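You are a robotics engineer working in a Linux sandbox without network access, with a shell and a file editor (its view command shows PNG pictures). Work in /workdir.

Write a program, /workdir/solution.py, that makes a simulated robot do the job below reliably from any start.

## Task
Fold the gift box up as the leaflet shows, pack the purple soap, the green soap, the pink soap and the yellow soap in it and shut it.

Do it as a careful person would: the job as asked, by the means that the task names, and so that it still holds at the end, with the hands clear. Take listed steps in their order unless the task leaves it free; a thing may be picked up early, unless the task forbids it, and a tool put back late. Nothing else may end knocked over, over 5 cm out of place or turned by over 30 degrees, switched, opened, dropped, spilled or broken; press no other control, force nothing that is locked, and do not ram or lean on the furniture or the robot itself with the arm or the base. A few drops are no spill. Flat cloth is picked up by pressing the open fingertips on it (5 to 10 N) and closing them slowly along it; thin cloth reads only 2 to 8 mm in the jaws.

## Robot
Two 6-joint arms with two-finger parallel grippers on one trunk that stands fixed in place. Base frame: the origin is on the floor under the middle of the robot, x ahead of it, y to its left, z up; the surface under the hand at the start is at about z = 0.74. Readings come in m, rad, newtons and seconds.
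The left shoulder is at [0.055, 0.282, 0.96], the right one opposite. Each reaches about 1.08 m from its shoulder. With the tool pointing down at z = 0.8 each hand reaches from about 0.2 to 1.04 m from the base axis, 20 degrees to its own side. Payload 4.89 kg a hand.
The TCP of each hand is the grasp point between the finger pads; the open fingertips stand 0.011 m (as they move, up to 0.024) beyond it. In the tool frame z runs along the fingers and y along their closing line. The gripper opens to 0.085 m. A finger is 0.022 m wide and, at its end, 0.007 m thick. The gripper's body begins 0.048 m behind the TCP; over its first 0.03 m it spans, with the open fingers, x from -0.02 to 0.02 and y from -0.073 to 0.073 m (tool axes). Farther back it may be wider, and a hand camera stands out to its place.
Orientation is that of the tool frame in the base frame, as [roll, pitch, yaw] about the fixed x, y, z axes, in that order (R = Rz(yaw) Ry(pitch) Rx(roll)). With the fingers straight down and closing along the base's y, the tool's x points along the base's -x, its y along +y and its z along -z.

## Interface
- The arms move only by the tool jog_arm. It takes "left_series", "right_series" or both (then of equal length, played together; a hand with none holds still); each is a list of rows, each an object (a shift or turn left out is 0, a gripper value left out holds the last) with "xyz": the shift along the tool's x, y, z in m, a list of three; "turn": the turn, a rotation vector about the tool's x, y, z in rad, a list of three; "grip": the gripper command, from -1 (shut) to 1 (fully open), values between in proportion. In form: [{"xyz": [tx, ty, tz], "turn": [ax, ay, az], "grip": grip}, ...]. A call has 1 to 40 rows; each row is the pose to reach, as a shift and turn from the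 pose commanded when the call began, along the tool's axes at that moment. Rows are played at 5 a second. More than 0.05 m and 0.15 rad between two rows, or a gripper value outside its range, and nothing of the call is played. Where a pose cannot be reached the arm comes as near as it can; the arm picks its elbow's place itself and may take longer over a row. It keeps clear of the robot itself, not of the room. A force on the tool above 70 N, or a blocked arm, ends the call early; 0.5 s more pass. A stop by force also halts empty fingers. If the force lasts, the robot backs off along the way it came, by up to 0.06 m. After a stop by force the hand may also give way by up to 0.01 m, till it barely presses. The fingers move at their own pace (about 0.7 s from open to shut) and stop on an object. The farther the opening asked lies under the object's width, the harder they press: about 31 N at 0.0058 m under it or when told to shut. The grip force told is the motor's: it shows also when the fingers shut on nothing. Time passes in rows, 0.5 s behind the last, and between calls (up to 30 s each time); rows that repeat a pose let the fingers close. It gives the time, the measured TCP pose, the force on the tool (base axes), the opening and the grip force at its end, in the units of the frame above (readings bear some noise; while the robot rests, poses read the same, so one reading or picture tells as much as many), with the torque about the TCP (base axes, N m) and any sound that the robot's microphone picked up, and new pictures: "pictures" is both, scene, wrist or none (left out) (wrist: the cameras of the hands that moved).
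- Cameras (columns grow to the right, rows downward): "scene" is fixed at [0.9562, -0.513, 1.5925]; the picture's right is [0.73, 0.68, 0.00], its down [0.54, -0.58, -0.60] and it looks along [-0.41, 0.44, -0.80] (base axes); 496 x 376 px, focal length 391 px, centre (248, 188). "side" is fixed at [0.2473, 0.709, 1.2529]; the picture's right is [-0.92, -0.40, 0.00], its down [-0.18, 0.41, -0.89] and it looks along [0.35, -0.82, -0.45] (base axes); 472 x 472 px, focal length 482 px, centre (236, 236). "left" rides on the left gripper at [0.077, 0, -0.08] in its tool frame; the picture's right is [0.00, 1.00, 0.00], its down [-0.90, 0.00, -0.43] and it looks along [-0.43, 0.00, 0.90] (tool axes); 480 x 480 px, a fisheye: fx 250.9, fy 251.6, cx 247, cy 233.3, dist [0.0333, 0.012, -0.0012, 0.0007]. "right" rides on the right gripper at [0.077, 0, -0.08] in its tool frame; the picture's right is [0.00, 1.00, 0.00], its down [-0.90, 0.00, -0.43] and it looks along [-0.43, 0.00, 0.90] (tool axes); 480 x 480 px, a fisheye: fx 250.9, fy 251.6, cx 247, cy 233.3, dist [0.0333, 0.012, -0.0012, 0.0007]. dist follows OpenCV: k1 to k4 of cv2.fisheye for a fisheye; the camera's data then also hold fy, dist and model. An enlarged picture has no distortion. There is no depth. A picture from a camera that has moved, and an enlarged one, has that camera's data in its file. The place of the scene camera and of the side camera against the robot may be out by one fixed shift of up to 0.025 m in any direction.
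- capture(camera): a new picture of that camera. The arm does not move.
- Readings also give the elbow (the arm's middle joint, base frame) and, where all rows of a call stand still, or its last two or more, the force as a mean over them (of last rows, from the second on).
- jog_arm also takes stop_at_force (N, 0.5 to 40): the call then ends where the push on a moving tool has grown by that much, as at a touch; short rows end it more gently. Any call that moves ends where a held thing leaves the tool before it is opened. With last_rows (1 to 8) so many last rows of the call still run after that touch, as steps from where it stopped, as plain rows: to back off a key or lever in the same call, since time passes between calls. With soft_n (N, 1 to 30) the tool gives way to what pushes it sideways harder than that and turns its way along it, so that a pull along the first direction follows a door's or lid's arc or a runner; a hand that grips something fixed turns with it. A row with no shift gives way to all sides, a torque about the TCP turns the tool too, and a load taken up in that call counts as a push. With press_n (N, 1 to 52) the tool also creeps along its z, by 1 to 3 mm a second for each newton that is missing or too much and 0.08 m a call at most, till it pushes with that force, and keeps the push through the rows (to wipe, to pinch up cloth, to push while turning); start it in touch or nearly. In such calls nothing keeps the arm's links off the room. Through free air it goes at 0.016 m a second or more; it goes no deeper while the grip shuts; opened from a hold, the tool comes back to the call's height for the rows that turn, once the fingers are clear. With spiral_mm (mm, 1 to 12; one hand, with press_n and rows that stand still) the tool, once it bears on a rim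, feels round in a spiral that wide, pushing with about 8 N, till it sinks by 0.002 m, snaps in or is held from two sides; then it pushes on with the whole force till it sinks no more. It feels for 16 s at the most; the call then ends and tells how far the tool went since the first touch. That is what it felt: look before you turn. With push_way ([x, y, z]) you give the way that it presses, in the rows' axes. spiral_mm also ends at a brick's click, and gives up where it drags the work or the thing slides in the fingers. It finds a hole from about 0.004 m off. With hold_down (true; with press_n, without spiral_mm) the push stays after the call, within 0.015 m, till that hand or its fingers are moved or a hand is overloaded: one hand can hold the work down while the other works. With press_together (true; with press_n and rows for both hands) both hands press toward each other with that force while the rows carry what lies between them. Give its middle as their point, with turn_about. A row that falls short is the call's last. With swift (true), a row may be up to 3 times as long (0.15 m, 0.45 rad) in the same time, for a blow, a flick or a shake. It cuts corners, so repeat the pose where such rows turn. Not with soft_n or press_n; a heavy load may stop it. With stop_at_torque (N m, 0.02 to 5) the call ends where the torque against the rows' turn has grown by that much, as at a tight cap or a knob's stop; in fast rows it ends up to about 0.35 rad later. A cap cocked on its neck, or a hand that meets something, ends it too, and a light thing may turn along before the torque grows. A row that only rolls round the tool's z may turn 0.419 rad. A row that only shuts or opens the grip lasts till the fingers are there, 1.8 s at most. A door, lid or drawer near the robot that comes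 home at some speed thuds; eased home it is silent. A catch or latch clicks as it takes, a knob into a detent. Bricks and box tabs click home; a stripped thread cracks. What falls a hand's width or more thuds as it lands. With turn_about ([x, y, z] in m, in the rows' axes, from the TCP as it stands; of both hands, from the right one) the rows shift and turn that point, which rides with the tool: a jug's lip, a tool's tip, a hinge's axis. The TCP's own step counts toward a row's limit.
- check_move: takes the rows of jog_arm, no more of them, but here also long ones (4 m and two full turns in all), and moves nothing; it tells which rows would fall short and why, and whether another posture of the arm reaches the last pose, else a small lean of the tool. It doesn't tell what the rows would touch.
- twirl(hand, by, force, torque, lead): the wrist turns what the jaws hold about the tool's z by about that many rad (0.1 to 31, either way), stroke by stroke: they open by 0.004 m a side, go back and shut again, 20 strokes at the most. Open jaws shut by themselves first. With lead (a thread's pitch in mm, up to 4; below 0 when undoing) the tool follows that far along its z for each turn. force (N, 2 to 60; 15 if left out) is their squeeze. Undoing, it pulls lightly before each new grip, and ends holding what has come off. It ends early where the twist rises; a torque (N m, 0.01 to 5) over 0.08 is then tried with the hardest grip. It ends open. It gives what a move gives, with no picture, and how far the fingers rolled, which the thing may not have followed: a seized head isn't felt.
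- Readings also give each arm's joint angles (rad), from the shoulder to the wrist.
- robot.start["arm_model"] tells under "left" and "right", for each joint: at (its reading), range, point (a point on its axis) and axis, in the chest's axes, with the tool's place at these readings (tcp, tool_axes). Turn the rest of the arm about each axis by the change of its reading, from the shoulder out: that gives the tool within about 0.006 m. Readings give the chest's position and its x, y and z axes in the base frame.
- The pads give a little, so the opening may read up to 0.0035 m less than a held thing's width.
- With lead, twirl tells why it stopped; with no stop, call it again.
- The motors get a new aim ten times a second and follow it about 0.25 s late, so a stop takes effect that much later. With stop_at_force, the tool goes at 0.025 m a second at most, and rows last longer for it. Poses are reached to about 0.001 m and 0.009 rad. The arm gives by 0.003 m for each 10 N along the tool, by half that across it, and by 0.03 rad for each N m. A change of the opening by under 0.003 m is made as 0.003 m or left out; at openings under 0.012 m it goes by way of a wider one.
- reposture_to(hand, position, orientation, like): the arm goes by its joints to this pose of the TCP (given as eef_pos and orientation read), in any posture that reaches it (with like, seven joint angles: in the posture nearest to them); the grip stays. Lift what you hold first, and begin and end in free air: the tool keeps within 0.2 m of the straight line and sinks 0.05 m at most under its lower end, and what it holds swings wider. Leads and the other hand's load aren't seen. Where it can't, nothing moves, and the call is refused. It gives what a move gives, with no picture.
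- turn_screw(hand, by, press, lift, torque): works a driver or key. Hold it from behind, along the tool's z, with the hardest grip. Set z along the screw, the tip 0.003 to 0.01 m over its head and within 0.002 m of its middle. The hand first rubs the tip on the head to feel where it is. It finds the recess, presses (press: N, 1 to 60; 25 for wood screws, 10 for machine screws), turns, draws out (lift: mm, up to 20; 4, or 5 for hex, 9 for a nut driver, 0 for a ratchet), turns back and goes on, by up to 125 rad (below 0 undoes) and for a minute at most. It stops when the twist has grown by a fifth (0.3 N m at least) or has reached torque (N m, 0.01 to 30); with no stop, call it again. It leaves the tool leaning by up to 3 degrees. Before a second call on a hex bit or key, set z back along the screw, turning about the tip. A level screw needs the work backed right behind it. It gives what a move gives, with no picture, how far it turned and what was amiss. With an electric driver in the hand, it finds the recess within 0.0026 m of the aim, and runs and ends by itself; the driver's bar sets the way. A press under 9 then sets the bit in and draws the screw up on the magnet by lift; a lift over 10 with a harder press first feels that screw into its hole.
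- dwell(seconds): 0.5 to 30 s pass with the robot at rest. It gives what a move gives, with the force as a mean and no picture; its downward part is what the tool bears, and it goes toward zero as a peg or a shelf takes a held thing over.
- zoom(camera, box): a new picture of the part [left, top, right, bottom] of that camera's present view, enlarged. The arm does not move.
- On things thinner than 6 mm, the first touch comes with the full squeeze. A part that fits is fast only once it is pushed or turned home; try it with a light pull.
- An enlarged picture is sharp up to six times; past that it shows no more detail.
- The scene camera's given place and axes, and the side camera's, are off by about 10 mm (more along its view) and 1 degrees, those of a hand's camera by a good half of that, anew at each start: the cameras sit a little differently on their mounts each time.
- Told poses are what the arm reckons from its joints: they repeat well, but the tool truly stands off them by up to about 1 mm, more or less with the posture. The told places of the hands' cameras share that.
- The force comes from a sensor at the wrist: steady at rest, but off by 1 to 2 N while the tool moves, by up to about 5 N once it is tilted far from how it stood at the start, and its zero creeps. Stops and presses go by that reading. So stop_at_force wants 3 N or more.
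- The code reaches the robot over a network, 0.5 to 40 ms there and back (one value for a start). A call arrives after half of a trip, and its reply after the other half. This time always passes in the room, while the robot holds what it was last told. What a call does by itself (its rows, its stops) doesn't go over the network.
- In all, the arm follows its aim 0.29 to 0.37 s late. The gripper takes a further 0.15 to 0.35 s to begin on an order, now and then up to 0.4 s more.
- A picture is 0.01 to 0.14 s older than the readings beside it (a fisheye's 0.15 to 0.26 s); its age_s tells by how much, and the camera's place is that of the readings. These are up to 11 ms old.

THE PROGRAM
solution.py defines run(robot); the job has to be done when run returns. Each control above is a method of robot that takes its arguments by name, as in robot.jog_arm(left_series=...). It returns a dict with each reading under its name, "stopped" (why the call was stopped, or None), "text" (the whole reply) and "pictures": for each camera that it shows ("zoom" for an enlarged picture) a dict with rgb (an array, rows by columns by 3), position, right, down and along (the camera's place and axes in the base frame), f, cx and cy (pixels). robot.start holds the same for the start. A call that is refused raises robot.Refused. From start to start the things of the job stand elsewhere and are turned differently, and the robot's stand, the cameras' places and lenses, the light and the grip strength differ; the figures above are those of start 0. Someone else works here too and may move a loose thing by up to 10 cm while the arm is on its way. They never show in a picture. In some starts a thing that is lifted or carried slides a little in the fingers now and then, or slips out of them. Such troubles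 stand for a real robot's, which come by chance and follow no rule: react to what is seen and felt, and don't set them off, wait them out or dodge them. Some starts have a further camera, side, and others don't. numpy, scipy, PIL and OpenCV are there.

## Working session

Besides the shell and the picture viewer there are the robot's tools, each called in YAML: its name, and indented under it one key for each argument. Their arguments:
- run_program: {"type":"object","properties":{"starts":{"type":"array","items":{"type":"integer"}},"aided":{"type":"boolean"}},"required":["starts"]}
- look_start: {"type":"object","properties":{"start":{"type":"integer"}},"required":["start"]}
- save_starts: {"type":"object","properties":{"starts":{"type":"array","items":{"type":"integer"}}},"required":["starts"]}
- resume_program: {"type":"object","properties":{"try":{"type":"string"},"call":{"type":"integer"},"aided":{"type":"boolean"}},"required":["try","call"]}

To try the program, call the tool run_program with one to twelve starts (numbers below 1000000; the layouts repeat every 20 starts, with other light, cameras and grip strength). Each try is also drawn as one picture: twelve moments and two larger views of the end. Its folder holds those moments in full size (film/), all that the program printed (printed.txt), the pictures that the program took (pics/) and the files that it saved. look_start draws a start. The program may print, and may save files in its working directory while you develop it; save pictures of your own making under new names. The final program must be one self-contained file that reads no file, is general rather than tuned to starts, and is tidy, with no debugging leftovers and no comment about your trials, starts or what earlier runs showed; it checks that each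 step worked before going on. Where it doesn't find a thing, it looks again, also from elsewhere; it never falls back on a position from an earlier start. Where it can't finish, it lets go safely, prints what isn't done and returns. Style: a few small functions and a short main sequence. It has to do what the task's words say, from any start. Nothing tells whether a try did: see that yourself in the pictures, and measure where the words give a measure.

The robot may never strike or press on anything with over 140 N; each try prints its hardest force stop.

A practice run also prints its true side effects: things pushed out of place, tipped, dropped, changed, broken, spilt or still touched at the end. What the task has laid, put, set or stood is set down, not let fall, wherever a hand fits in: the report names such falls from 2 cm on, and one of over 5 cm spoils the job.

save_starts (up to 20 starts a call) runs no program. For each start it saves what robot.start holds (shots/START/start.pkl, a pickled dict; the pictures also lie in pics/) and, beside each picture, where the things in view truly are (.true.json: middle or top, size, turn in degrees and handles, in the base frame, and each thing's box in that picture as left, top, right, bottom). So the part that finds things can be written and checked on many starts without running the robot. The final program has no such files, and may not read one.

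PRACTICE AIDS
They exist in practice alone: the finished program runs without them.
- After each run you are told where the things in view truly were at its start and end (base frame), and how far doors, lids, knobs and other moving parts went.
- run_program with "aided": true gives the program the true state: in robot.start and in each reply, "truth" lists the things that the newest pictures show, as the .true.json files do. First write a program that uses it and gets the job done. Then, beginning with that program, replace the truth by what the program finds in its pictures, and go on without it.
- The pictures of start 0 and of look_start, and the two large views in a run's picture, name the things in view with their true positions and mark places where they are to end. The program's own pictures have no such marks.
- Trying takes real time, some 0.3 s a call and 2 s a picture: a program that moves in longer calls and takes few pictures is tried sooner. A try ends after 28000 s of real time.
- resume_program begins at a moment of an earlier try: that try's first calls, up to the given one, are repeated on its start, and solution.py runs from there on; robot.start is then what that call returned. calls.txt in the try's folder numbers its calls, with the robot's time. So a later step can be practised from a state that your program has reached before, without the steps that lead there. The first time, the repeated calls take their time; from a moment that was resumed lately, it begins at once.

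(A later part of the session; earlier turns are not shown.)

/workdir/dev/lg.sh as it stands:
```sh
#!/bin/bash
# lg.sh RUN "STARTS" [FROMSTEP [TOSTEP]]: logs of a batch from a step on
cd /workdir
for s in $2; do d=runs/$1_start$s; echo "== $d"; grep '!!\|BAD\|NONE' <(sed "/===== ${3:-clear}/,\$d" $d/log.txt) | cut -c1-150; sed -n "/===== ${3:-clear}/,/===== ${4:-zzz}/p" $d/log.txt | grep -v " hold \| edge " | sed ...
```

```bash
cd /workdir; cat dev/debug.py dev/m2.py dev/inject.py; cat dev/t17.py dev/t9.py dev/t4.py dev/t11.py dev/off.py; ls runs | tail -50
```

```text
import json, pickle
LOG = open('log.txt', 'w', buffering=1)
np.set_printoptions(suppress=True, linewidth=200, precision=1)
TRUTH, SOAPT = {}, []
STATE = {'n': 0, 'calls': 0, 't': 0}
def log(*a): print('#%d %.0f' % (STATE['calls'], STATE['t']), *a, file=LOG)
_call = Arms.call
def call(self, name, **a):
    rd = _call(self, name, **a); STATE['calls'] += 1; STATE['t'] = self.now['t']
    for t in rd.get('truth', []) or []:
        TRUTH[t['name']] = dict(t, t=STATE['t'])
    if rd.get('truth'): SOAPT[:] = [t for t in rd['truth'] if t['name'] == 'soap']
    for l in rd['text'].split('\n'):
        if any(w in l for w in ('heard', 'short', 'crack')): log('      !! %s' % l[:200])
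    if rd['stopped'] and 'as much as was asked' not in rd['stopped']: log('      !! %s' % rd['stopped'][:160])
    for h in HANDS:
        if np.linalg.norm(self.force(h)) > 36: log('      !! force', h, self.force(h))
    return rd
Arms.call = call
def angles():
    ab = lambda k: ''.join(w[0] for w in k[9:].split()).upper() if k not in ('gift box lid flap', 'gift box lid') else k[9:].split()[-1]
    return ' '.join('%s=%g%s' % (ab(k), round(v['now']), '' if v['t'] > STATE['t'] - 2.5 else '?') for k, v in sorted(TRUTH.items()) if 'now' in v and abs(v['now']) > 1.5)
def st(arms, box, h, tag=''):
    log(' ', tag, h[0], 'tip', box.local(arms.tip(h)), 'F', arms.force(h) @ box.axes, 'gap %.1f' % arms.gap(h))
def pose_error(box):
    if 'gift box' not in TRUTH: return ''
    b = TRUTH['gift box']; c = vec(*b['centre']); heading = b['yaw'] + 90
    far = [TRUTH[k]['pivot'] for k in ('gift box lid flap',) if k in TRUTH and TRUTH[k]['t'] == b['t']]
    if far and np.hypot(*(far[0] - c)[:2]) > 0.2: heading = np.degrees(np.arctan2(*(far[0] - c)[1::-1]))
    return 'err %s %.1f%s' % (-box.local(c)[:2], (box.heading - heading + 180) % 360 - 180, ' tilt %s' % b['tilt'] if b['tilt'] else '')
_locate = locate
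def locate(box, views, free=(), mounts=()):
    before = dict(box.folds), (*box.origin[:2], box.heading)
    ok = _locate(box, views, free, mounts)
    n = STATE['n']; STATE['n'] += 1
    log('v%02d' % n, 'ok' if ok else 'BAD', 'n%d m%.2f x%d' % STAT['fit'], '(%.0f %.0f %.1f)' % (*box.origin[:2] * 1000, box.heading), pose_error(box),
        ' '.join('%s=%.0f' % (str(k).replace("'", '').replace(' ', ''), box.folds[k]) for k in free), '|', angles(), *mounts)
    pickle.dump(dict(pics=[v.picture for v in views], mounts=[v.mount.copy() for v in views], tables=[v.table for v in views], before=before, free=free,
                     after=(dict(box.folds), (*box.origin[:2], box.heading)), truth=dict(TRUTH), rocked=box.rocked), open('v%02d.pkl' % n, 'wb'))
    return ok
_fit_soap = fit_soap
def fit_soap(view, colour):
    soap = _fit_soap(view, colour)
    n = STATE['n']; STATE['n'] += 1
    pickle.dump(dict(pics=[view.picture], mounts=[view.mount.copy()], tables=[view.table], colour=colour, truth=list(SOAPT)), open('v%02d.pkl' % n, 'wb'))
    if soap is None:
        log('v%02d' % n, colour, 'NONE r%.1f' % STAT.get('soap', 0)); return soap
    t = min(SOAPT, key=lambda t: np.hypot(*(soap[0][:2] - t['centre'][:2]))) if SOAPT else None
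    log('v%02d' % n, colour, '(%.0f %.0f) w%d r%.1f' % (*soap[0][:2] * 1000, soap[2], STAT['soap']),
        '' if t is None else 'err %s %.0f z%.0f tilt %d' % ((soap[0][:2] - t['centre'][:2]) * 1000, (np.degrees(np.arctan2(soap[1][1], soap[1][0])) - t['yaw'] + 90) % 180 - 90, t['centre'][2] * 1000 - 740, t['tilt']))
    return soap
def shot(arms, tag, *cams):
    for c in cams:
        cv2.imwrite('s%03d_%s.png' % (STATE['calls'], c), arms.call('capture', camera=c)['pictures'][c]['rgb'][..., ::-1])
    log('shot', tag, angles(), 'tilt', TRUTH.get('gift box', {}).get('tilt'))


def run(robot):
    arms = Arms(robot)
    STATE['t'] = arms.now['t']
    try:
        if RESUME:
            mounts, arms.table_hues, arms.clicks, folds, pose, home, soaps, STATE['calls'] = pickle.loads(RESUME[1])
            for h in mounts: arms.mounts[h][:] = mounts[h]
            box = Box(*pose); box.folds.update(folds); home = Frame(*home); bare = None
        else:
            box, home, soaps, bare = persevere(arms, find_things)
        steps = ((clear_work_place, (home, soaps, bare)), (square_up, (home,)), (fold_sides, ()), (fold_ears, ()), (fold_front, ()),
                 (raise_back_wall, ()), (fold_lid_panels, ()), (pack, (soaps,)), (shut, ()))
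        names = [s[0].__name__ for s in steps]
        for step, args in steps[names.index(RESUME[0]) if RESUME else 0:names.index(RESUME[2]) + 1 if RESUME and RESUME[2] else None]:
            log('=====', step.__name__)
            pickle.dump((arms.mounts, arms.table_hues, arms.clicks, dict(box.folds), (*box.origin[:2], box.heading), (*home.origin[:2], home.heading), soaps, STATE['calls']), open(step.__name__ + '.pkl', 'wb'))
            persevere(arms, step, box, *args)
        let_go(arms)
        log('DONE')
    except Failed as error:
        log('FAILED', error)

_travel, _pack_soap, DROPPED = travel, pack_soap, set()
def pack_soap(arms, box, colour, place, slot):
    STATE['colour'] = colour
    return _pack_soap(arms, box, colour, place, slot)
def travel(arms, home, hand, place, camera, height, opening=None):
    if 'colour' in STATE and opening is None and STATE['colour'] not in DROPPED:
        rng = np.random.default_rng(int(abs(home.origin[0]) * 1e7) % 100000 + len(DROPPED))
        DROPPED.add(STATE['colour'])
        side = home.side(hand)
        at = vec(rng.normal(0, 10), 0, 0) + side * (rng.uniform(35, 260) if hand == home.back else rng.uniform(35, 110))
        _travel(arms, home, hand, home.world(at + side * 25), camera, height)
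        arms.go(hand, hover(home.world(at), camera, height, 60))
        arms.grip(hand, 60); arms.grip(hand, 0)
        log('INJECT', STATE['colour'], at)
        shot(arms, 'dropped', hand)
        log('   soaps', *[(*np.round(home.local(vec(*t['centre']))).astype(int).tolist(), round(t['tilt'])) for t in SOAPT if np.linalg.norm(home.local(vec(*t['centre']))) < 250])
        raise Slipped('injected')
    return _travel(arms, home, hand, place, camera, height, opening)
# replays find_things on the saved survey and skim views
import sys, glob, pickle, numpy as np
from multiprocessing import Pool
from off import load_parts, true_pose
np.set_printoptions(suppress=True, precision=1, linewidth=200)
G = {k: load_parts('motion', k, 'job') for k in ('sight_045', 'sight')}
def one(f):
    d = pickle.load(open(f, 'rb')); out = []
    for k, g in G.items():
        mounts = [np.zeros(6), np.zeros(6)]; views = []
        for i, p in enumerate(d['pics']): views.append(g['View'](p, mounts[i % 2], views[i % 2].table if i > 1 else None))
        if not np.allclose(d['mounts'][0], d['mounts'][6]):
            for i in range(6, 10): views[i].mount = mounts[(i + 1) % 2]
        box = g['Box'](0.6, 0, -90); box.search(views[2:4])
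        soaps = np.array([g['spot_soap'](views[:6], c)[:2] for c in g['SOAPS']]) * 1000
        bare = sum(v.plan('table') for v in views[:6]) > 0.5
        home = g['work_place'](box, bare)
        mis = box.fit(views, (), mounts)
        out.append((np.array([len(mis), 100 * np.median(np.abs(mis)), box.covered(views, {'table': 1}) / 10, *-box.local(np.array(d['truth']['gift box']['centre']))[:2], home.origin[0] * 1000]), soaps))
    return f[14:-8], out
if __name__ == '__main__':
    with Pool(2) as p: R = p.map(one, sorted(glob.glob('/workdir/runs/0[34][590]_start*/v00.pkl')))
    for n, (a, b) in R:
        if np.abs(a[0] - b[0])[3:].max() > 1 or np.abs(a[1] - b[1]).max() > 8 or b[0][0] < 0.9 * a[0][0]: print(n, a[0], b[0], np.abs(a[1] - b[1]).max())
    for i in (0, 1): A = np.array([r[1][i][0] for r in R]); print(len(A), A.mean(0), A.min(0), A.max(0))
from t4 import *
import glob, re
bad = 0; errs = []
for f in sorted(glob.glob('/workdir/runs/0[34][90]_start*/v*.pkl')):
    d = pickle.load(open(f, 'rb'))
    if 'colour' not in d: continue
    s = fit_soap(View(d['pics'][0], d['mounts'][0], d['tables'][0]), d['colour'])
    if s is None: print('NONE', f, STAT.get('soap')); continue
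    t = min(d['truth'], key=lambda t: np.hypot(*(s[0][:2] - t['centre'][:2])))
    errs.append((np.hypot(*(s[0][:2] - t['centre'][:2])) * 1000, abs((np.degrees(np.arctan2(s[1][1], s[1][0])) - t['yaw'] + 90) % 180 - 90), STAT['soap'], s[2]))
errs = np.array(errs); print(len(errs), errs.mean(0), errs.max(0), errs.min(0))
from off import *
globals().update(load_parts('motion', 'sight'))
np.set_printoptions(suppress=True, precision=2, linewidth=200)
def load(run, n):
    d = pickle.load(open('/workdir/runs/%s/v%02d.pkl' % (run, n), 'rb'))
    d['views'] = [View(p, m, t) for p, m, t in zip(d['pics'], d['mounts'], d['tables'])]
    if 'after' in d:
        d['box'] = Box(*d['after'][1]); d['box'].folds.update(d['after'][0]); d['box'].rocked = d.get('rocked', False)
    return d
def overlay(view, box, gain=8, scale=1.5):
    im = cv2.resize(view.picture['rgb'][..., ::-1], None, fx=scale, fy=scale, interpolation=cv2.INTER_CUBIC)
    o = box.outlines(); found, normals, pixels = find_edges(view, o, 5)
    P = view.project(np.vstack(o))
    f = lambda p: tuple(np.int32(((p + 0.5) * scale - 0.5) * 16).tolist())
    for p in P[::1]:
        if np.abs(p).max() < 1000: cv2.circle(im, f(p), 8, (255, 0, 0), -1, shift=4)
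    for p, q in zip(P[found], pixels): cv2.line(im, f(p), f(p + (q - p) * gain), (0, 0, 255), 1, shift=4)
    return im
if __name__ == '__main__':
    ims = []
    for a in sys.argv[2:]:
        n, k = map(int, a.split(':')); d = load(sys.argv[1], n)
        ims.append(overlay(d['views'][k], d['box'])[:520] if 'box' in d else cv2.resize(d['pics'][0]['rgb'][..., ::-1], None, fx=1.5, fy=1.5)[:520])
    ims += [ims[0] * 0] * (len(ims) % 2)
    cv2.imwrite('t.png', np.vstack([np.hstack(ims[i:i + 2]) for i in range(0, len(ims), 2)]))
from t4 import *
COL = {'table': (0, 160, 0), 'card': (0, 120, 255), 'white': (255, 255, 255), 'purple': (200, 0, 120), 'green': (0, 255, 160), 'pink': (200, 150, 255), 'yellow': (0, 255, 255)}
ims = []
for a in sys.argv[1:]:
    run, n = a.split(':'); d = load(run, int(n)); v = d['views'][0]
    im = overlay(v, d['box'], scale=1) if 'box' in d else v.picture['rgb'][..., ::-1].copy()
    m = np.zeros_like(im)
    for k, c in COL.items(): m[v.masks[k] > 0] = c
    m[(v.masks['backdrop'] > 0) & (v.masks['table'] == 0)] = (200, 160, 0)
    ims.append(np.vstack([im[40:380], m[40:380]]))
cv2.imwrite('t.png', np.hstack(ims))
import pickle, sys, time
def load_parts(*names):
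    src = ''.join(open('/workdir/dev/%s.py' % n).read() for n in names)
    g = {}; exec(compile(src, 'parts', 'exec'), g); return g
import numpy as np
REF = {'gift box': (0,0), 'gift box lid': (0, 207.65), 'gift box lid flap': (0, 305.5), 'gift box inner wall': (0, -162.4), 'gift box wall top': (0, -134), 'gift box front wall': (0, -105.55), 'gift box back wall': (0, 105.6)}
PIV = {'gift box lid': 131.7, 'gift box lid flap': 283.6, 'gift box inner wall': -136.4, 'gift box wall top': -131.6, 'gift box front wall': -79.5, 'gift box back wall': 79.5}
def true_pose(truths):
    T = {t['name']: t for t in truths}
    P = [(0, T['gift box']['centre'][:2])] + [(v, T[k]['pivot'][:2]) for k, v in PIV.items() if k in T] + [(REF[k][1], T[k]['centre'][:2]) for k in ('gift box lid', 'gift box lid flap', 'gift box wall top', 'gift box front wall', 'gift box back wall') if k in T]
    v = np.array([p[0] for p in P]) / 1000; X = np.array([p[1] for p in P])
    d = ((v - v.mean()) @ (X - X.mean(0))); d /= np.linalg.norm(d)
    o = X.mean(0) - v.mean() * d
    return o[0], o[1], np.degrees(np.arctan2(d[1], d[0]))
STARTS = (0, 1, 2, 4, 6, 7, 13, 15, 16, 18)
def data(s): return pickle.load(open('/workdir/runs/031_start%d/data.pkl' % s, 'rb'))
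031_start7
032_start13
032_start15
032_start18
032_start4
033_start13
033_start4
033_start7
034_start13
034_start4
035_start4
036_start4
037_start0
037_start1
037_start13
037_start16
037_start2
037_start3
038_start13
039_start0
039_start1
039_start16
039_start3
039_start5
039_start6
039_start8
039_start9
040_start10
040_start11
040_start12
040_start13
040_start14
040_start15
040_start16
040_start17
040_start18
040_start19
040_start7
041_start15
042_start15
043_start15
044_start15
045_start113
045_start115
045_start122
045_start124
045_start126
045_start130
045_start136
045_start138
```

```bash
cd /workdir/dev; sed -i "s#sorted(glob.glob('/workdir/runs/0\[34\]\[590\]_start\*/v00.pkl'))#sorted(sum([glob.glob('/workdir/runs/%s_start*/v00.pkl' % r) for r in ('039', '040', '045')], []))#" t17.py; timeout 550 python3 t17.py
```

```text
039_start1 [3368.    23.3  103.5   -1.2   -0.3  482. ] [2968.    23.1   80.9   -1.1   -0.3  486. ] 0.0
039_start3 [3241.    25.3   66.5   -0.4   -1.4  590. ] [2673.    25.    26.9   -0.3   -1.4  590. ] 4.0
040_start10 [3371.    27.7  145.8   -1.6   -0.   686. ] [3350.    27.3   82.4   -1.6   -0.   690. ] 0.0
040_start11 [3329.    23.6   31.6   -1.3    0.2  638. ] [3072.    22.5   17.5   -1.3    0.2  642. ] 0.0
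040_start12 [3030.    31.1  113.5   -0.8   -0.4  638. ] [2592.    30.4   82.3   -0.7   -0.3  638. ] 4.0
040_start13 [3033.    26.2   78.5   -0.7   -0.2  494. ] [2592.    22.6   28.7   -0.7   -0.1  494. ] 0.0
040_start18 [2988.    27.8  104.9    0.4   -0.4  638. ] [2536.    29.2   62.9    0.5   -0.4  642. ] 0.0
040_start19 [3087.    27.7  124.2   -0.4   -0.4  530. ] [2994.    26.5   63.5   -0.4   -0.3  534. ] 0.0
040_start7 [3118.    26.    58.1   -0.    -1.   682. ] [3095.    25.6   24.2   -0.    -1.   686. ] 0.0
045_start113 [3041.    36.2   70.1   -0.6   -0.3  490. ] [2686.    34.5   43.2   -0.6   -0.2  494. ] 0.0
045_start115 [3154.    23.6   48.5    0.2    1.1  534. ] [3134.    23.4   18.6    0.2    1.1  538. ] 0.0
045_start124 [3359.    22.7   66.8    0.7    0.9  638. ] [3224.    22.1   35.5    0.7    0.9  642. ] 0.0
045_start130 [3405.    22.4  103.3    0.4    0.3  686. ] [3405.    22.3   42.8    0.4    0.3  690. ] 0.0
045_start136 [3143.    31.2  302.6    1.1    1.7  630. ] [3155.    30.7  169.2    1.1    1.7  634. ] 0.0
045_start138 [2866.    28.4  134.1   -1.3   -0.3  638. ] [2590.    28.    60.5   -1.3   -0.3  642. ] 0.0
27 [3204.2   26.2   93.2   -0.     0.   601.4] [2866.    19.6   29.5   -1.6   -1.4  474. ] [3473.    36.2  302.6    1.4    1.7  690. ]
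27 [3056.3   25.7   50.4   -0.     0.1  603.2] [2536.    19.3   15.4   -1.6   -1.4  474. ] [3454.    34.5  169.2    1.4    1.7  690. ]
```

```bash
cd /workdir/dev; timeout 500 python3 t9.py | tail -30; ./lg.sh 045 130 fold_lid_panels | head -60
```

```text
NONE /workdir/runs/040_start13/v42.pkl 0.8444120221252616
NONE /workdir/runs/040_start13/v45.pkl 0.8202193940578044
NONE /workdir/runs/040_start13/v46.pkl 0.8202193940578044
NONE /workdir/runs/040_start13/v49.pkl 0.4554978010650636
NONE /workdir/runs/040_start13/v50.pkl 0.4554978010650636
NONE /workdir/runs/040_start13/v53.pkl 0.8476772268565629
NONE /workdir/runs/040_start13/v54.pkl 0.8476772268565629
NONE /workdir/runs/040_start13/v57.pkl 0.9091267757826128
NONE /workdir/runs/040_start13/v58.pkl 17.015451155446232
NONE /workdir/runs/040_start13/v61.pkl 0.8143531841127736
NONE /workdir/runs/040_start13/v62.pkl 16.644009846748293
NONE /workdir/runs/040_start13/v65.pkl 0.5631602382869895
NONE /workdir/runs/040_start13/v66.pkl 0.5631602382869895
NONE /workdir/runs/040_start13/v69.pkl 0.8412929568135028
NONE /workdir/runs/040_start13/v70.pkl 0.8412929568135028
NONE /workdir/runs/040_start13/v73.pkl 0.8459131007103278
NONE /workdir/runs/040_start13/v74.pkl 17.071367576607315
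NONE /workdir/runs/040_start13/v77.pkl 0.4668615489262877
NONE /workdir/runs/040_start13/v78.pkl 0.4668615489262877
NONE /workdir/runs/040_start13/v81.pkl 0.4834554216969991
NONE /workdir/runs/040_start13/v82.pkl 16.92152012594424
NONE /workdir/runs/040_start13/v85.pkl 0.9204278479243396
NONE /workdir/runs/040_start13/v86.pkl 0.9204278479243396
NONE /workdir/runs/040_start13/v89.pkl 13.196696972081384
NONE /workdir/runs/040_start13/v90.pkl 14.965140551367135
NONE /workdir/runs/040_start13/v93.pkl 0.4720819721893009
NONE /workdir/runs/040_start13/v94.pkl 17.007437321024
NONE /workdir/runs/040_start13/v97.pkl 0.4181692456655621
NONE /workdir/runs/040_start13/v98.pkl 0.4181692456655621
343 [ 2.34  0.99  0.74 41.94] [23.59 19.14  2.78 42.  ] [ 0.13  0.    0.16 20.  ]
== runs/045_start130
#233 432       !! stopped in row 5 (left hand): the held thing left the tool; the commanded pose is now the measured one
#247 455       !! heard: click, click
#284 524 v29 BAD n120 m0.52 x2176 (676 22 -86.9) err [ 4.3 24.6] 0.8 back=32 | BW=3? FW=90 IW=92 LBE=88 LFE=90 LS=89 lid=99? flap=-8 RBE=88 RFE=90 RS=
#287 527 ===== fold_lid_panels
#294 540 v31 ok n143 m0.30 x16 (678 45 -87.6) err [1.6 0.1] 0.4 tilt 2 back=6 (wing,1)=-1 (wing,-1)=-1 | BW=2 FW=90? IW=92 WT=87?
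#303 556 v32 ok n164 m0.28 x21 (679 45 -87.2) err [1.2 0.1] 0.4 tilt 2 (wing,1)=28 | BW=2 FW=90? IW=92 RLW=29 WT=87?
#305 564 over 159 r tip [60.6 218.6 17.2] F [1.2 0.1 2. ] 0.0
#311 581 v33 ok n142 m0.22 x15 (679 45 -87.1) err [1.3 0.4] 0.5 tilt 2 (wing,1)=92 | BW=2 FW=90? IW=92 RLW=93 WT=87?
#320 596 v34 ok n160 m0.28 x22 (679 44 -87.4) err [1.7 -0.3] 0.5 tilt 2 (wing,-1)=27 | BW=2 FW=90? IW=92 LLW=30 RLW=93 WT=87?
#322 604 over 159 r tip [-61. 218. 16.7] F [-0.9 -0.1 2.4] 0.0
#328 621 v35 ok n136 m0.35 x30 (679 43 -87.3) err [1.6 0.8] 0.7 tilt 2 (wing,-1)=97 | BW=2 FW=90? IW=92 LLW=93 RLW=93 WT=87?
#337 636 v36 ok n205 m0.36 x165 (679 42 -87.5) err [2. 1.5] 0.5 back=4 | BW=2? FW=90 IW=92 LLW=93? lid=2? flap=-8 RLW=93? WT=87
#337 636 ===== pack
#343 646 v37 purple (724 345) w42 r0.9 err [-2.9 -0.8] -0 z10 tilt 0
#351 662 INJECT purple [-4.9 -84.9 0. ]
#352 662 shot dropped BW=2 FW=90 IW=92 LLW=93? lid=3? flap=-8? RLW=93? WT=87 tilt 0
#352 662 soaps (-69, -160, 10, 180)
#354 663 v38 purple (738 205) w42 r1.2 err [-3. -0.5] -1 z10 tilt 180
#354 663 packed purple False [-65.9 -159.4 0. ] BW=2 FW=90 IW=92 LLW=93? lid=3? flap=-8? RLW=93? WT=87
#359 669 v39 purple (737 204) w42 r1.2 err [-3.8 -0.5] -2 z10 tilt 180
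#362 672 v40 purple (738 203) w42 r1.2 err [-3.3 -2.5] -0 z10 tilt 180
#370 686 v41 ok n106 m0.21 x121 (679 32 -87.7) err [2.4 1.3] 0.3 | BW=2 FW=90 IW=92 LLW=93? lid=3? flap=-8? RLW=93? WT=87
#376 694 v42 purple (645 60) w42 r1.1 err [-1.7 0.3] -0 z12 tilt 180
#376 694 packed purple True [32.2 -30. 0. ] BW=2 FW=90 IW=92 LLW=93? lid=3? flap=-8? RLW=93? WT=87
#381 703 v43 green (803 406) w42 r0.3 err [-1.8 -1.2] 1 z10 tilt 0
#389 720 INJECT green [6.6 -104.7 0. ]
#390 720 shot dropped BW=2 FW=90 IW=92 LLW=93? lid=3? flap=-8? RLW=93? WT=87 tilt 0
#390 720 soaps (30, -30, 12, 180) (6, -120, 10, 0)
#392 721 v44 green (667 151) w42 r1.3 err [-0.5 0.4] -2 z10 tilt 0
#392 721 packed green False [6.3 -120.2 0. ] BW=2 FW=90 IW=92 LLW=93? lid=3? flap=-8? RLW=93? WT=87
#397 727 v45 green (665 151) w42 r1.2 err [-2.8 -0.4] -0 z10 tilt 0
#400 731 v46 green NONE r3.5
#403 733 v47 green NONE r3.4
#406 736 packed green False [6. -114.7 0. ] BW=2? FW=90 IW=92 LLW=93 lid=3? flap=-8 RLW=93 WT=87
#411 742 v48 green (666 150) w42 r1.7 err [-1.9 -1.4] -2 z10 tilt 0
#414 746 v49 green (668 150) w42 r3.6 err [0.1 -1.1] -1 z10 tilt 0
#418 754 !! stopped in row 3 (left hand): the held thing left the tool; the commanded pose is now the measured one
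#420 754 v50 green NONE r3.6
#423 757 packed green False [5.9 -118.7 0. ] BW=2? FW=90 IW=92 LLW=93 lid=3? flap=-8 RLW=93 WT=87
#428 763 v51 green (666 156) w42 r0.9 err [-2.9 -0.6] -1 z10 tilt 0
#431 767 v52 green (669 155) w42 r2.9 err [0.2 -2.3] -1 z10 tilt 0
#440 782 v53 ok n108 m0.22 x617 (679 32 -87.6) err [2.3 1. ] 0.4 | BW=2 FW=90 IW=92 LLW=93? lid=3? flap=-8? RLW=93? WT=87
#446 791 v54 green (707 61) w42 r3.0 err [-2.3 -3.8] 0 z12 tilt 0
#446 791 packed green True [-29.1 -28. 0. ] BW=2 FW=90 IW=92 LLW=93? lid=3? flap=-8? RLW=93? WT=87
#452 801 v55 pink (789 -398) w42 r1.1 err [-3. -0.2] 1 z10 tilt 0
#455 804 v56 pink (792 -396) w42 r1.0 err [-0.3 1.9] 0 z10 tilt 0
#462 821 !! heard: thud
#464 824 INJECT pink [-8.6 228.6 0. ]
#465 824 shot dropped FW=90? IW=92? LLW=93 flap=-2 RLW=93 WT=87? tilt 0
#465 824 soaps (31, -29, 12, 180) (-32, -32, 12, 0) (-10, 225, 13, 0)
#467 825 v57 pink (698 -193) w42 r0.6 err [-0.5 -0.8] -0 z13 tilt 0
#467 825 packed pink False [-9.5 225.3 0. ] FW=90? IW=92? LLW=93 flap=-2 RLW=93 WT=87?
#472 832 v58 pink (697 -192) w42 r0.4 err [-0.9 0.2] -0 z13 tilt 0
#475 836 v59 pink (698 -191) w42 r0.3 err [0. 0.9] -0 z13 tilt 0
#484 853 v60 ok n162 m0.96 x521 (679 31 -86.6) err [2. 2.4] 1.4 | FW=90 IW=92 LLW=93? lid=2? flap=-7? RLW=93? WT=87
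#490 862 v61 pink (650 -6) w42 r0.2 err [-0.9 -0.1] 1 z12 tilt 0
#490 862 packed pink True [31.2 34.8 0. ] FW=90 IW=92 LLW=93? lid=2? flap=-7? RLW=93? WT=87
#496 872 v62 yellow (563 -391) w42 r0.9 err [-2.3 -0.6] -0 z10 tilt 0
#502 886 !! heard: thud
```

```bash
cd /workdir/dev; sed -n '/===== raise_back_wall/,/===== fold_lid/p' ../runs/045_start130/log.txt | cut -c1-230; ls ../runs/045_start130 | head -80; echo; for s in 113 115 122 124 126 138; do sed -n '/===== raise_back_wall/,/===== fold_lid/p' ../runs/045_start$s/log.txt | grep -v "hold\|edge" | sed -E 's/ [LR][BF]E=[0-9]+\??//g; s/ [LR]S=[0-9]+\??//g' | cut -c1-170; done
```

```text
#257 470 ===== raise_back_wall
#261 479   hold l tip [-34.6 -10.9   6.9] F [ 6.6 -4.3 24.7] gap 0.0
#264 483 v27 ok n189 m0.23 x4 (676 22 -87.1) err [1.  0.1] -0.1 flap=0 | FW=90 IW=92 LBE=88 LFE=90 LS=89 RBE=88 RFE=90 RS=89 WT=87
#267 490   edge r tip [-10.4 333.7   3.7] F [1.4 8.7 2. ] gap 0.0
#273 500 v28 ok n158 m0.27 x25 (676 22 -86.9) err [ 1.9 -0.3] 0.4 flap=56 | FW=90 IW=92 LBE=88 LFE=90 LS=89 flap=30 RBE=88? RFE=90 RS=89 WT=87
#275 509   upright r tip [  1.7  87.9 152.3] F [-0.3  0.5 -0.5] gap 0.0
#284 524 v29 BAD n120 m0.52 x2176 (676 22 -86.9) err [ 4.3 24.6] 0.8 back=32 | BW=3? FW=90 IW=92 LBE=88 LFE=90 LS=89 lid=99? flap=-8 RBE=88 RFE=90 RS=89 WT=87
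#287 527 v30 ok n250 m0.76 x148 (678 46 -87.0) err [1.2 1. ] 0.7 back=31 | BW=3? FW=90 IW=92 LBE=88? LFE=90 LS=89? lid=46 flap=-8 RBE=88? RFE=90 RS=89 WT=87
#287 527 ===== fold_lid_panels
calls.txt
clear_work_place.pkl
film
film.png
fold_ears.pkl
fold_front.pkl
fold_lid_panels.pkl
fold_sides.pkl
log.txt
pack.pkl
pics
printed.txt
raise_back_wall.pkl
s1015_scene.png
s1016_left.png
s1017_right.png
s1294_scene.png
s1295_left.png
s1296_right.png
s1561_scene.png
s1562_left.png
s1563_right.png
s351_left.png
s389_left.png
s464_right.png
s504_right.png
s728_scene.png
s729_left.png
s730_right.png
solution.py
square_up.pkl
v00.pkl
v01.pkl
v02.pkl
v03.pkl
v04.pkl
v05.pkl
v06.pkl
v07.pkl
v08.pkl
v09.pkl
v10.pkl
v100.pkl
v101.pkl
v102.pkl
v103.pkl
v104.pkl
v105.pkl
v106.pkl
v107.pkl
v108.pkl
v109.pkl
v11.pkl
v110.pkl
v111.pkl
v112.pkl
v113.pkl
v114.pkl
v115.pkl
v116.pkl
v117.pkl
v118.pkl
v119.pkl
v12.pkl
v120.pkl
v121.pkl
v122.pkl
v123.pkl
v124.pkl
v125.pkl
v126.pkl
v127.pkl
v128.pkl
v129.pkl
v13.pkl
v130.pkl
v131.pkl
v132.pkl
v133.pkl
v134.pkl

#250 462 ===== raise_back_wall
#257 474 v24 ok n205 m0.21 x10 (498 -30 91.0) err [-1.1 -0. ] -0.0 flap=1 | FW=90 IW=92 WT=88
#266 491 v25 ok n191 m0.20 x19 (498 -30 91.0) err [-0.1  0.2] -0.4 flap=31 | FW=90 IW=92 flap=30 WT=88
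#268 498   over 74 l tip [-10.6 309.6  26.6] F [0.4 2.6 0.5] gap 0.0
#273 506 v26 ok n201 m0.19 x18 (498 -30 91.0) err [-0.4  0.3] -0.2 flap=42 | FW=90 IW=92 flap=40 WT=88
#275 515   upright l tip [ -0.5  88.1 152.1] F [2.  1.5 0.7] gap 0.0
#284 530 v27 ok n233 m0.30 x136 (497 -31 91.0) err [ 0.8 -0.8] -0.2 back=37 | BW=32? FW=90 IW=92 lid=14? flap=40 WT=88
#284 530 ===== fold_lid_panels
#253 470 ===== raise_back_wall
#260 482 v26 ok n206 m0.25 x6 (534 28 -87.0) err [0.7 1.7] 0.0 flap=0 | FW=90 IW=92 WT=87
#269 500 v27 ok n185 m0.23 x2 (535 29 -87.0) err [1.1 1.1] 0.2 flap=31 | FW=90 IW=92 flap=30 WT=87
#271 506   over 74 r tip [-10.2 309.5  27.2] F [-0.7  1.5  1.3] gap 0.0
#277 516 v28 ok n185 m0.24 x2 (535 29 -87.0) err [0.7 1. ] 0.2 flap=42 | FW=90 IW=92 flap=41 WT=87
#279 524   upright r tip [ -0.1  88.3 153.2] F [-0.9  0.4  1.3] gap 0.0
#288 540 v29 ok n221 m0.43 x60 (535 29 -87.0) err [0.9 1.4] 0.2 back=35 | BW=33? FW=90 IW=92 lid=12? flap=40 WT=87
#288 540 ===== fold_lid_panels
#240 441 ===== raise_back_wall
#247 453 v24 ok n224 m0.20 x3 (694 29 -89.8) err [1.3 0.2] 0.2 flap=-0 | FW=90 IW=92 WT=87
#256 471 v25 ok n198 m0.19 x5 (694 29 -89.7) err [1.1 0.3] 0.1 flap=31 | FW=90 IW=92 flap=30 WT=87
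#258 477   over 74 r tip [-10.2 309.5  27.1] F [-1.4  1.8  0.6] gap 0.0
#264 487 v26 ok n196 m0.21 x2 (695 29 -89.7) err [ 1.4 -0.7] 0.3 flap=42 | FW=90 IW=92 flap=41 WT=87
#266 497   upright r tip [ -0.1  87.1 152.9] F [ 0.2 -1.9 -0.1] gap 0.0
#275 512 v27 ok n232 m0.41 x92 (694 28 -89.5) err [1.1 0.5] 0.2 back=37 | BW=33? FW=90 IW=92 lid=13? flap=41 WT=87
#275 512 ===== fold_lid_panels
#275 509 ===== raise_back_wall
#282 522 v29 ok n192 m0.22 x8 (646 27 -85.3) err [1.4 1.5] 0.7 flap=0 | FW=90 IW=91 WT=88
#291 540 v30 ok n173 m0.27 x8 (646 27 -85.2) err [1.  1.5] 0.3 flap=30 | FW=90 IW=91 flap=29 WT=88
#293 547   over 74 r tip [-11.  309.6  26.8] F [-0.9  4.3  0.3] gap 0.0
#299 556 v31 ok n169 m0.24 x3 (646 27 -85.2) err [1.7 1.7] 0.5 flap=41 | FW=90 IW=91 flap=40 WT=88
#301 564   upright r tip [  0.1  87.9 152.4] F [-0.3  3.9 -1.3] gap 0.0
#310 581 v32 ok n241 m0.45 x90 (646 27 -85.1) err [1.  2.4] 0.4 back=37 | BW=33? FW=90 IW=91 lid=13? flap=40 WT=88
#310 581 ===== fold_lid_panels
#296 520 ===== raise_back_wall
#303 531 v32 ok n200 m0.18 x11 (488 25 -86.5) err [2.4 0.4] 0.5 flap=-0 | FW=90 IW=91 WT=88
#312 550 v33 ok n181 m0.22 x10 (488 25 -86.6) err [2.1 0.4] 0.4 flap=30 | FW=90 IW=91 flap=30 WT=88
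#314 556   over 74 r tip [-10.2 309.2  27.9] F [ 0.8  1.4 -0.1] gap 0.0
#320 565 v34 ok n175 m0.24 x7 (489 25 -86.6) err [1.5 0.7] 0.4 flap=42 | FW=90 IW=91 flap=41 WT=88
#322 574   upright r tip [ -0.9  86.9 152.3] F [-1.3  1.  -0.7] gap 0.0
#331 589 v35 ok n224 m0.41 x113 (488 25 -86.5) err [1.7 0.6] 0.4 back=37 | BW=33? FW=90 IW=91 lid=14? flap=40 WT=88
#331 589 ===== fold_lid_panels
#249 450 ===== raise_back_wall
#256 462 v26 ok n206 m0.19 x4 (636 23 -88.0) err [0.4 0.3] -0.0 flap=0 | FW=90 IW=92 WT=87
#265 479 v27 ok n189 m0.26 x4 (636 23 -88.0) err [0.  0.2] -0.2 flap=31 | FW=90 IW=92 flap=30 WT=87
#267 486   over 74 r tip [-10.3 309.5  27.3] F [-0.4  2.3  1.2] gap 0.0
#273 495 v28 ok n181 m0.21 x0 (636 23 -88.0) err [0.  0.3] -0.2 flap=42 | FW=90 IW=92 flap=41 WT=87
#275 503   upright r tip [  0.1  88.  152.3] F [-0.6  3.5  2. ] gap 0.0
#284 520 v29 ok n214 m0.32 x145 (637 23 -87.8) err [-0.7 -0.2] -0.2 back=37 | BW=33? FW=90 IW=92 lid=13? flap=40 WT=87
#284 520 ===== fold_lid_panels
```

```bash
cd /workdir; for d in runs/03[5-9]_start* runs/040_start* runs/045_start*; do awk -v d=$d '/=====/{step=$4} /left the tool/{if (step=="pack"||step=="clear_work_place") {print d, step, $1, $2, $7, $8; n=3; print "     prev:", prev; next}} n>0 && /packed|purple|green|pink|yellow/{print "     next:", substr($0,1,90); n=0} {prev=substr($0,1,90)}' $d/log.txt; done | grep -v "^ *$" | head -70
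```

```text
runs/039_start0 pack #382 681 3 (left
     prev: #378 674 v38 purple (705 375) w42 r0.6 err [-3.2  1.1] -1 z10 tilt 0
     next: #384 682 v39 purple (697 371) w42 r0.8 err [-2.4  0.8] -0 z10 tilt 0
runs/039_start16 pack #412 714 24 (right
     prev: #407 703 v43 yellow (716 -385) w42 r0.4 err [-1.6  0.9] 1 z10 tilt 0
     next: #414 716 v44 yellow (649 -151) w42 r0.6 err [-0.6 -0.6] 1 z10 tilt 0
runs/039_start16 pack #436 745 6 (right
     prev: #430 733 v47 yellow (650 -149) w42 r1.1 err [0.2 0.9] 1 z10 tilt 0
     next: #438 746 v48 yellow (651 -149) w42 r0.7 err [-0.9 -2. ] -0 z10 tilt 0
runs/040_start11 pack #374 698 16 (left
     prev: #374 698       !! heard: thud
     next: #376 699 v40 purple (609 225) w42 r0.9 err [ 0.8 -2.1] 0 z10 tilt 0
runs/040_start11 pack #408 750 3 (left
     prev: #404 743 v45 green (756 481) w42 r0.5 err [ 0.2 -1.2] 1 z10 tilt 0
     next: #410 751 v46 green (760 466) w42 r0.6 err [-0.2 -0.3] -0 z10 tilt 0
runs/040_start11 pack #466 842 8 (right
     prev: #466 842       !! heard: thud
     next: #468 843 v56 yellow (739 -401) w42 r0.7 err [-20.  -11.5] 19 z196 tilt 0
runs/040_start7 clear_work_place #54 71 2 (left
     prev: #50 64 v05 green (703 305) w42 r0.4 err [-0.2 -1.7] 0 z10 tilt 0
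     next: #57 73 v06 green (700 311) w42 r0.4 err [-0.8 -1.7] -1 z10 tilt 0
runs/040_start7 pack #367 692 3 (left
     prev: #363 684 v39 purple (796 309) w42 r0.5 err [-1.   0.4] -1 z10 tilt 0
     next: #369 693 v40 purple (782 331) w42 r0.7 err [-1.6 -0.8] -0 z10 tilt 0
runs/040_start7 pack #446 817 5 (right
     prev: #446 817       !! heard: thud
     next: #448 818 v54 yellow (718 -442) w42 r1.5 err [0.9 0.3] -1 z10 tilt 0
runs/045_start122 pack #347 657 8 (left
     prev: #347 657       !! heard: thud
     next: #349 658 v37 purple (802 423) w42 r2.2 err [-5.5 -0.7] 5 z10 tilt 0
runs/045_start124 pack #424 785 7 (left
     prev: #419 776 v47 green (663 300) w42 r0.4 err [-1.3 -1.8] -1 z10 tilt 0
     next: #426 786 v48 green (673 329) w42 r0.4 err [-1.4 -1.2] 0 z10 tilt 0
runs/045_start124 pack #438 802 3 (left
     prev: #434 794 v50 green (672 328) w42 r0.3 err [-1.5 -1.8] 1 z10 tilt 0
     next: #440 803 v51 green (662 331) w42 r0.4 err [-0.8 -1.8] -1 z10 tilt 0
runs/045_start124 pack #590 1037 5 (right
     prev: #586 1029 v76 yellow (650 -203) w42 r0.4 err [-1.2 -0.3] -0 z12 tilt 0
     next: #592 1038 v77 yellow (652 -206) w42 r0.3 err [-0.4 -1.2] 0 z12 tilt 0
runs/045_start126 pack #660 1086 5 (right
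     prev: #656 1078 v88 yellow (396 -458) w42 r0.7 err [-3.7  0.1] 0 z10 tilt 0
     next: #662 1087 v89 yellow (389 -465) w42 r1.1 err [-1.9 -0.2] 1 z10 tilt 0
runs/045_start130 pack #418 754 3 (left
     prev: #414 746 v49 green (668 150) w42 r3.6 err [ 0.1 -1.1] -1 z10 tilt 0
     next: #420 754 v50 green NONE r3.6
```

```bash
cd /workdir; for s in 113 115 122 124 126 130 138; do echo == $s; grep "INJECT\|soaps (" runs/045_start$s/log.txt | cut -c1-150; done
```

```text
== 113
#358 682 INJECT purple [ -8.7 220.7   0. ]
#359 682    soaps (-20, 230, 12, 0)
#403 749 INJECT green [ -1.7 229.6   0. ]
#404 749    soaps (31, -38, 12, 0) (-1, 235, 12, 0)
== 115
#360 690 INJECT purple [ -3.6 -46.8   0. ]
#361 690    soaps (-5, -40, 12, 0)
#398 744 INJECT green [  3.8 -49.6   0. ]
#399 744    soaps (31, -37, 12, 0) (-15, -29, 12, 0)
#548 932 INJECT pink [ -5.4 100.3   0. ]
#549 932    soaps (31, -37, 12, 0) (-15, -30, 12, 0) (0, 84, 15, 6)
== 122
#388 717 INJECT green [  7.7 -79.    0. ]
#389 717    soaps (31, -32, 12, 0) (87, -104, 21, 90)
#450 805 INJECT pink [  7.5 172.7   0. ]
#451 805    soaps (31, -32, 12, 0) (-31, -33, 23, 90) (8, 171, 12, 0)
== 124
#385 735 INJECT purple [  2.6 -54.5   0. ]
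#386 735    soaps (25, -26, 33, 90)
#476 860 INJECT pink [-17.  249.6   0. ]
#477 860    soaps (31, -44, 33, 90) (-31, -34, 12, 0) (-22, 225, 12, 0)
#550 976 INJECT yellow [ 13.9 234.    0. ]
#551 976    soaps (31, -45, 33, 90) (-31, -33, 12, 0) (30, 33, 12, 0) (14, 229, 12, 0)
== 126
#402 738 INJECT purple [  0.8 -51.7   0. ]
#403 738    soaps (-23, -40, 12, 0)
#443 792 INJECT green [  8.5 -58.4   0. ]
#444 792    soaps (31, -35, 12, 0) (-45, -35, 23, 90)
#589 977 INJECT pink [-12.  235.4   0. ]
#590 977    soaps (30, -36, 12, 0) (-45, -36, 23, 90) (-13, 228, 12, 0)
== 130
#351 662 INJECT purple [ -4.9 -84.9   0. ]
#352 662    soaps (-69, -160, 10, 180)
#389 720 INJECT green [   6.6 -104.7    0. ]
#390 720    soaps (30, -30, 12, 180) (6, -120, 10, 0)
#464 824 INJECT pink [ -8.6 228.6   0. ]
#465 824    soaps (31, -29, 12, 180) (-32, -32, 12, 0) (-10, 225, 13, 0)
#504 889 INJECT yellow [  8.4 105.    0. ]
#505 889    soaps (30, -31, 12, 180) (-32, -33, 12, 0) (30, 35, 12, 0) (6, 119, 13, 1)
== 138
#359 671 INJECT purple [  2.3 -62.1   0. ]
#360 671    soaps (-9, -157, 10, 180)
#398 726 INJECT green [  9.9 -42.4   0. ]
#399 726    soaps (36, -31, 12, 180) (-33, -28, 12, 180)
#466 808 INJECT pink [ 13.2 163.    0. ]
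#467 808    soaps (36, -32, 12, 180) (-33, -28, 12, 180) (13, 179, 12, 0)
```

```bash
cd /workdir; f(){ sed -n "/^#$2 /,/^#$3 /p" runs/045_start$1/log.txt | sed -E 's/  */ /g; s/ [LR][BF]E=(8[5-9]|9[0-2])\??//g; s/ [LR]S=(8[3-9]|90)\??//g; s/FW=(89|90)\?? IW=9[0-2]\??//; s/ WT=[0-9]+\??//; s/ [LR]LW=9.\??//g' | cut -c1-140; }; echo 113; f 113 358 520 | head -40; echo 130; f 130 505 760 | tail -22; grep -n "^7[2-3][0-9]\b\|^ *7[2-3][0-9]\b" runs/045_start130/calls.txt | cut -c1-160
```

```text
113
#358 682 INJECT purple [ -8.7 220.7 0. ]
#359 682 shot dropped BW=24  flap=51 tilt 24
#359 682 soaps (-20, 230, 12, 0)
#361 683 v36 purple (515 203) w42 r1.4 err [1.2 0.7] 2 z12 tilt 0
#361 683 packed purple False [-21.2 230.5 0. ] BW=24  flap=51
#366 690 v37 purple (513 201) w42 r0.6 err [-0.6 -0.7] -1 z12 tilt 0
#369 693 v38 purple (515 200) w42 r0.5 err [ 0.6 -1.7] -0 z12 tilt 0
#377 709 v39 BAD n147 m1.65 x1207 (499 -28 91.1) err [1.3 7.8] 0.1 | BW=25  lid=4 flap=51?
#380 712 v40 ok n182 m0.72 x466 (501 -35 90.3) err [-0.6 0.8] -0.7 | BW=25  lid=4 flap=51?
#386 721 v41 purple (471 -71) w42 r0.3 err [ 1.2 -0.7] 1 z12 tilt 0
#386 721 packed purple True [ 29.7 -35.3 0. ] BW=25  lid=4? flap=51?
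#392 732 v42 green (717 226) w42 r0.9 err [-0.5 -0.8] 3 z10 tilt 0
#395 734 v43 green (717 227) w42 r0.3 err [-0.3 0. ] -0 z10 tilt 0
#403 749 INJECT green [ -1.7 229.6 0. ]
#404 749 shot dropped  flap=51 tilt 0
#404 749 soaps (31, -38, 12, 0) (-1, 235, 12, 0)
#406 750 v44 green (502 201) w42 r1.0 err [2.4 0.8] 1 z12 tilt 0
#406 750 packed green False [ -3.2 236. 0. ]  flap=51
#411 757 v45 green (501 200) w42 r0.4 err [0.8 0.1] 0 z12 tilt 0
#414 760 v46 green (502 199) w42 r0.4 err [ 1.6 -0.6] 0 z12 tilt 0
#423 777 v47 BAD n98 m0.35 x10990 (501 -35 90.3) err [-0.7 2.8] -0.7 |  lid=3? flap=51?
#426 780 v48 BAD n115 m0.74 x4361 (501 -35 90.3) err [-0.7 2.8] -0.7 |  lid=3? flap=51?
#426 780 v49 BAD n90 m1.92 x3629 (500 158 -89.7) err [ -1.2 -196. ] 179.3 |  lid=3? flap=51?
#426 780 TROUBLE the box is not seen in the shape it should have
#429 780 shot trouble  lid=3? flap=51? tilt 0
#438 803 v50 green (501 1) w42 r1.3 err [0.7 1.2] 3 z12 tilt 0
#441 807 v51 green (502 1) w42 r0.7 err [1.9 1. ] 1 z12 tilt 0
#449 818 v52 BAD n100 m0.45 x10355 (501 -35 90.3) err [-0.7 2.8] -0.7 | BW=3  lid=3? flap=51?
#452 821 v53 BAD n121 m0.68 x4076 (501 -35 90.3) err [-0.7 2.8] -0.7 | BW=3  lid=3? flap=51?
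#452 821 v54 BAD n99 m2.15 x3385 (504 154 -89.7) err [ -5.2 -192. ] 179.3 | BW=3  lid=3? flap=51?
#452 821 TROUBLE the box is not seen in the shape it should have
#455 821 shot trouble BW=3  lid=3? flap=51? tilt 0
#464 844 v55 green (500 0) w42 r1.0 err [0.7 0. ] 2 z12 tilt 0
#467 848 v56 green (501 0) w42 r0.7 err [1.5 0.4] 1 z12 tilt 0
#475 859 v57 BAD n99 m0.38 x10112 (501 -35 90.3) err [-0.7 2.8] -0.7 | BW=3  lid=3? flap=51?
#478 862 v58 BAD n118 m0.67 x4037 (501 -35 90.3) err [-0.7 2.8] -0.7 | BW=3  lid=3? flap=51?
#478 862 v59 BAD n76 m1.52 x3389 (504 158 -89.7) err [ -5.2 -196. ] 179.3 | BW=3  lid=3? flap=51?
#478 862 TROUBLE the box is not seen in the shape it should have
#481 862 shot trouble BW=3  lid=3? flap=51? tilt 0
#490 886 v60 green (500 -1) w42 r1.2 err [1.2 0.4] 2 z12 tilt 0
130
#750 1174 !! force left [-12.1 35.6 -13.2]
#750 1174 !! force right [ 12.4 -34.6 14.8]
#751 1175 !! left hand out of reach, approached as far as the arm can: row 1 (row 1: the arm would meet the other arm; short by 0.02 m and 0
#751 1175 !! force left [-13.4 34.3 -13.9]
#751 1175 !! force right [ 13. -33.5 15.4]
#753 1178 !! force left [-12.1 35.4 -14.9]
#753 1178 !! force right [ 12.6 -33.9 16.2]
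#754 1180 !! left hand out of reach, approached as far as the arm can: row 1 (row 1: the arm would meet the other arm; short by 0.013 m and 
#754 1180 !! force left [-14.4 34.3 -9.1]
#754 1180 !! force right [ 14.3 -33.6 10.7]
#755 1181 !! force left [-13.3 34.4 -9.1]
#755 1181 !! force right [ 13.3 -33.4 10.8]
#756 1181 !! force left [-13.3 34.4 -9.1]
#756 1181 !! force right [ 13.3 -33.4 10.8]
#756 1181 v107 yellow (681 -64) w42 r1.2 err [ 0.6 -0.8] 0 z12 tilt 0
#757 1183 !! left hand out of reach, approached as far as the arm can: row 1 (row 1: the arm would meet the other arm; short by 0.016 m and 
#757 1183 !! force left [-12.9 34.6 -14.8]
#757 1183 !! force right [ 12.4 -33.4 16.6]
#758 1184 !! left hand out of reach, approached as far as the arm can: row 1 (row 1: the arm would meet the other arm; short by 0.02 m and 0
#758 1184 !! force left [-13. 34.6 -14.8]
#758 1184 !! force right [ 12.4 -33.4 16.5]
#760 1188 !! force left [-11. 34.2 -16.9]
720:720 1143.2 s jog_arm
721:721 1144.2 s dwell
722:722 1144.2 s capture
723:723 1146.0 s jog_arm
724:724 1146.9 s jog_arm
725:725 1148.8 s jog_arm
726:726 1150.7 s jog_arm
727:727 1151.8 s dwell
728:728 1151.8 s capture
729:729 1152.0 s capture
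730:730 1152.0 s capture
731:731 1152.0 s capture
732:732 1153.4 s jog_arm
733:733 1154.9 s jog_arm
734:734 1156.4 s jog_arm
735:735 1158.0 s jog_arm
736:736 1159.1 s jog_arm
737:737 1160.0 s jog_arm
738:738 1161.0 s dwell
739:739 1161.0 s capture
```

```bash
cd /workdir; sed -n "/===== shut/,\$p" runs/045_start126/log.txt | sed -E 's/  */ /g; s/ [LR][BF]E=(8[5-9]|9[0-2])\??//g; s/ [LR]S=(8[3-9]|90)\??//g; s/FW=(89|90)\?? IW=9[0-2]\??//; s/ WT=[0-9]+\??//' | cut -c1-150 | head -40; sed -n "/===== shut/,\$p" runs/045_start138/log.txt | sed -E 's/  */ /g; s/ [LR][BF]E=(8[5-9]|9[0-2])\??//g; s/ [LR]S=(8[3-9]|90)\??//g; s/FW=(89|90)\?? IW=9[0-2]\??//; s/ WT=[0-9]+\??//' | cut -c1-150 | head -20
```

```text
#753 1202 ===== shut
#757 1207 v108 ok n206 m0.33 x196 (491 26 -87.2) err [2.2 1.4] 0.8 back=4 lid=2 | BW=3  LLW=93? lid=2? flap=52? RLW=93?
#760 1216 upright r tip [ -0.7 88.6 152.5] F [-1.9 0.5 -0.5] gap 0.0
#769 1248 top l tip [ 0.9 -55.2 56.8] F [ 0.2 -1.5 0. ] gap 0.0
#776 1264 v109 BAD n58 m0.20 x10398 (491 26 -87.2) err [ 0.1 264.8] -0.0 lid=90 | BW=4?  LLW=93? lid=5? flap=52 RLW=93?
#779 1266 v110 BAD n57 m1.66 x4298 (491 26 -87.2) err [ 0.1 264.8] -0.2 lid=90 | BW=4  LLW=93? lid=5? flap=52? RLW=93?
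#779 1266 v111 BAD n107 m1.32 x479 (492 98 -81.2) err [ 15.6 191.9] 5.8 lid=90 | BW=4  LLW=93? lid=5? flap=52? RLW=93?
#779 1266 TROUBLE the box is not seen in the shape it should have
#782 1266 shot trouble BW=4  LLW=93? lid=5? flap=52? RLW=93? tilt 0
#789 1277 v112 BAD n55 m0.10 x5681 (491 26 -87.2) err [ 0.1 264.8] -0.0 back=88 lid=90 | BW=4  LLW=93 lid=5 flap=52 RLW=93
#792 1279 v113 BAD n85 m0.15 x2804 (491 26 -87.2) err [ 0.1 264.8] -0.0 back=88 lid=90 | BW=4  LLW=93 lid=5 flap=52 RLW=93
#792 1279 v114 BAD n90 m0.89 x3603 (496 14 92.8) err [ -4.4 -276.6] 180.0 back=88 lid=90 | BW=4  LLW=93 lid=5 flap=52 RLW=93
#792 1279 TROUBLE the box is not seen in the shape it should have
#795 1279 shot trouble BW=4  LLW=93 lid=5 flap=52 RLW=93 tilt 0
#801 1288 v115 BAD n56 m0.10 x6566 (491 26 -87.2) err [ 0.1 264.8] -0.0 back=88 lid=90 | BW=4  LLW=93 lid=5 flap=52 RLW=93
#804 1290 v116 ok n99 m0.20 x1393 (495 53 -86.5) err [ -2.2 237.7] 0.6 back=94 lid=71 | BW=4  LLW=93 lid=5 flap=52 RLW=93
#807 1301 upright r tip [ -0.9 87.5 152.1] F [-1.6 0.6 -0.7] gap 0.0
#816 1332 top l tip [ 0.2 -55.3 56.6] F [-0.5 -0.9 0.4] gap 0.0
#823 1348 v117 BAD n67 m0.56 x12152 (495 53 -86.5) err [ -2.2 237.7] 0.6 lid=90 | BW=4?  LLW=93? lid=5? flap=52 RLW=93?
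#826 1351 v118 ok n117 m1.18 x472 (485 106 -86.0) err [ 5.8 184.5] 1.1 lid=95 | BW=4?  LLW=93? lid=5? flap=52 RLW=93?
#829 1355 DONE
```

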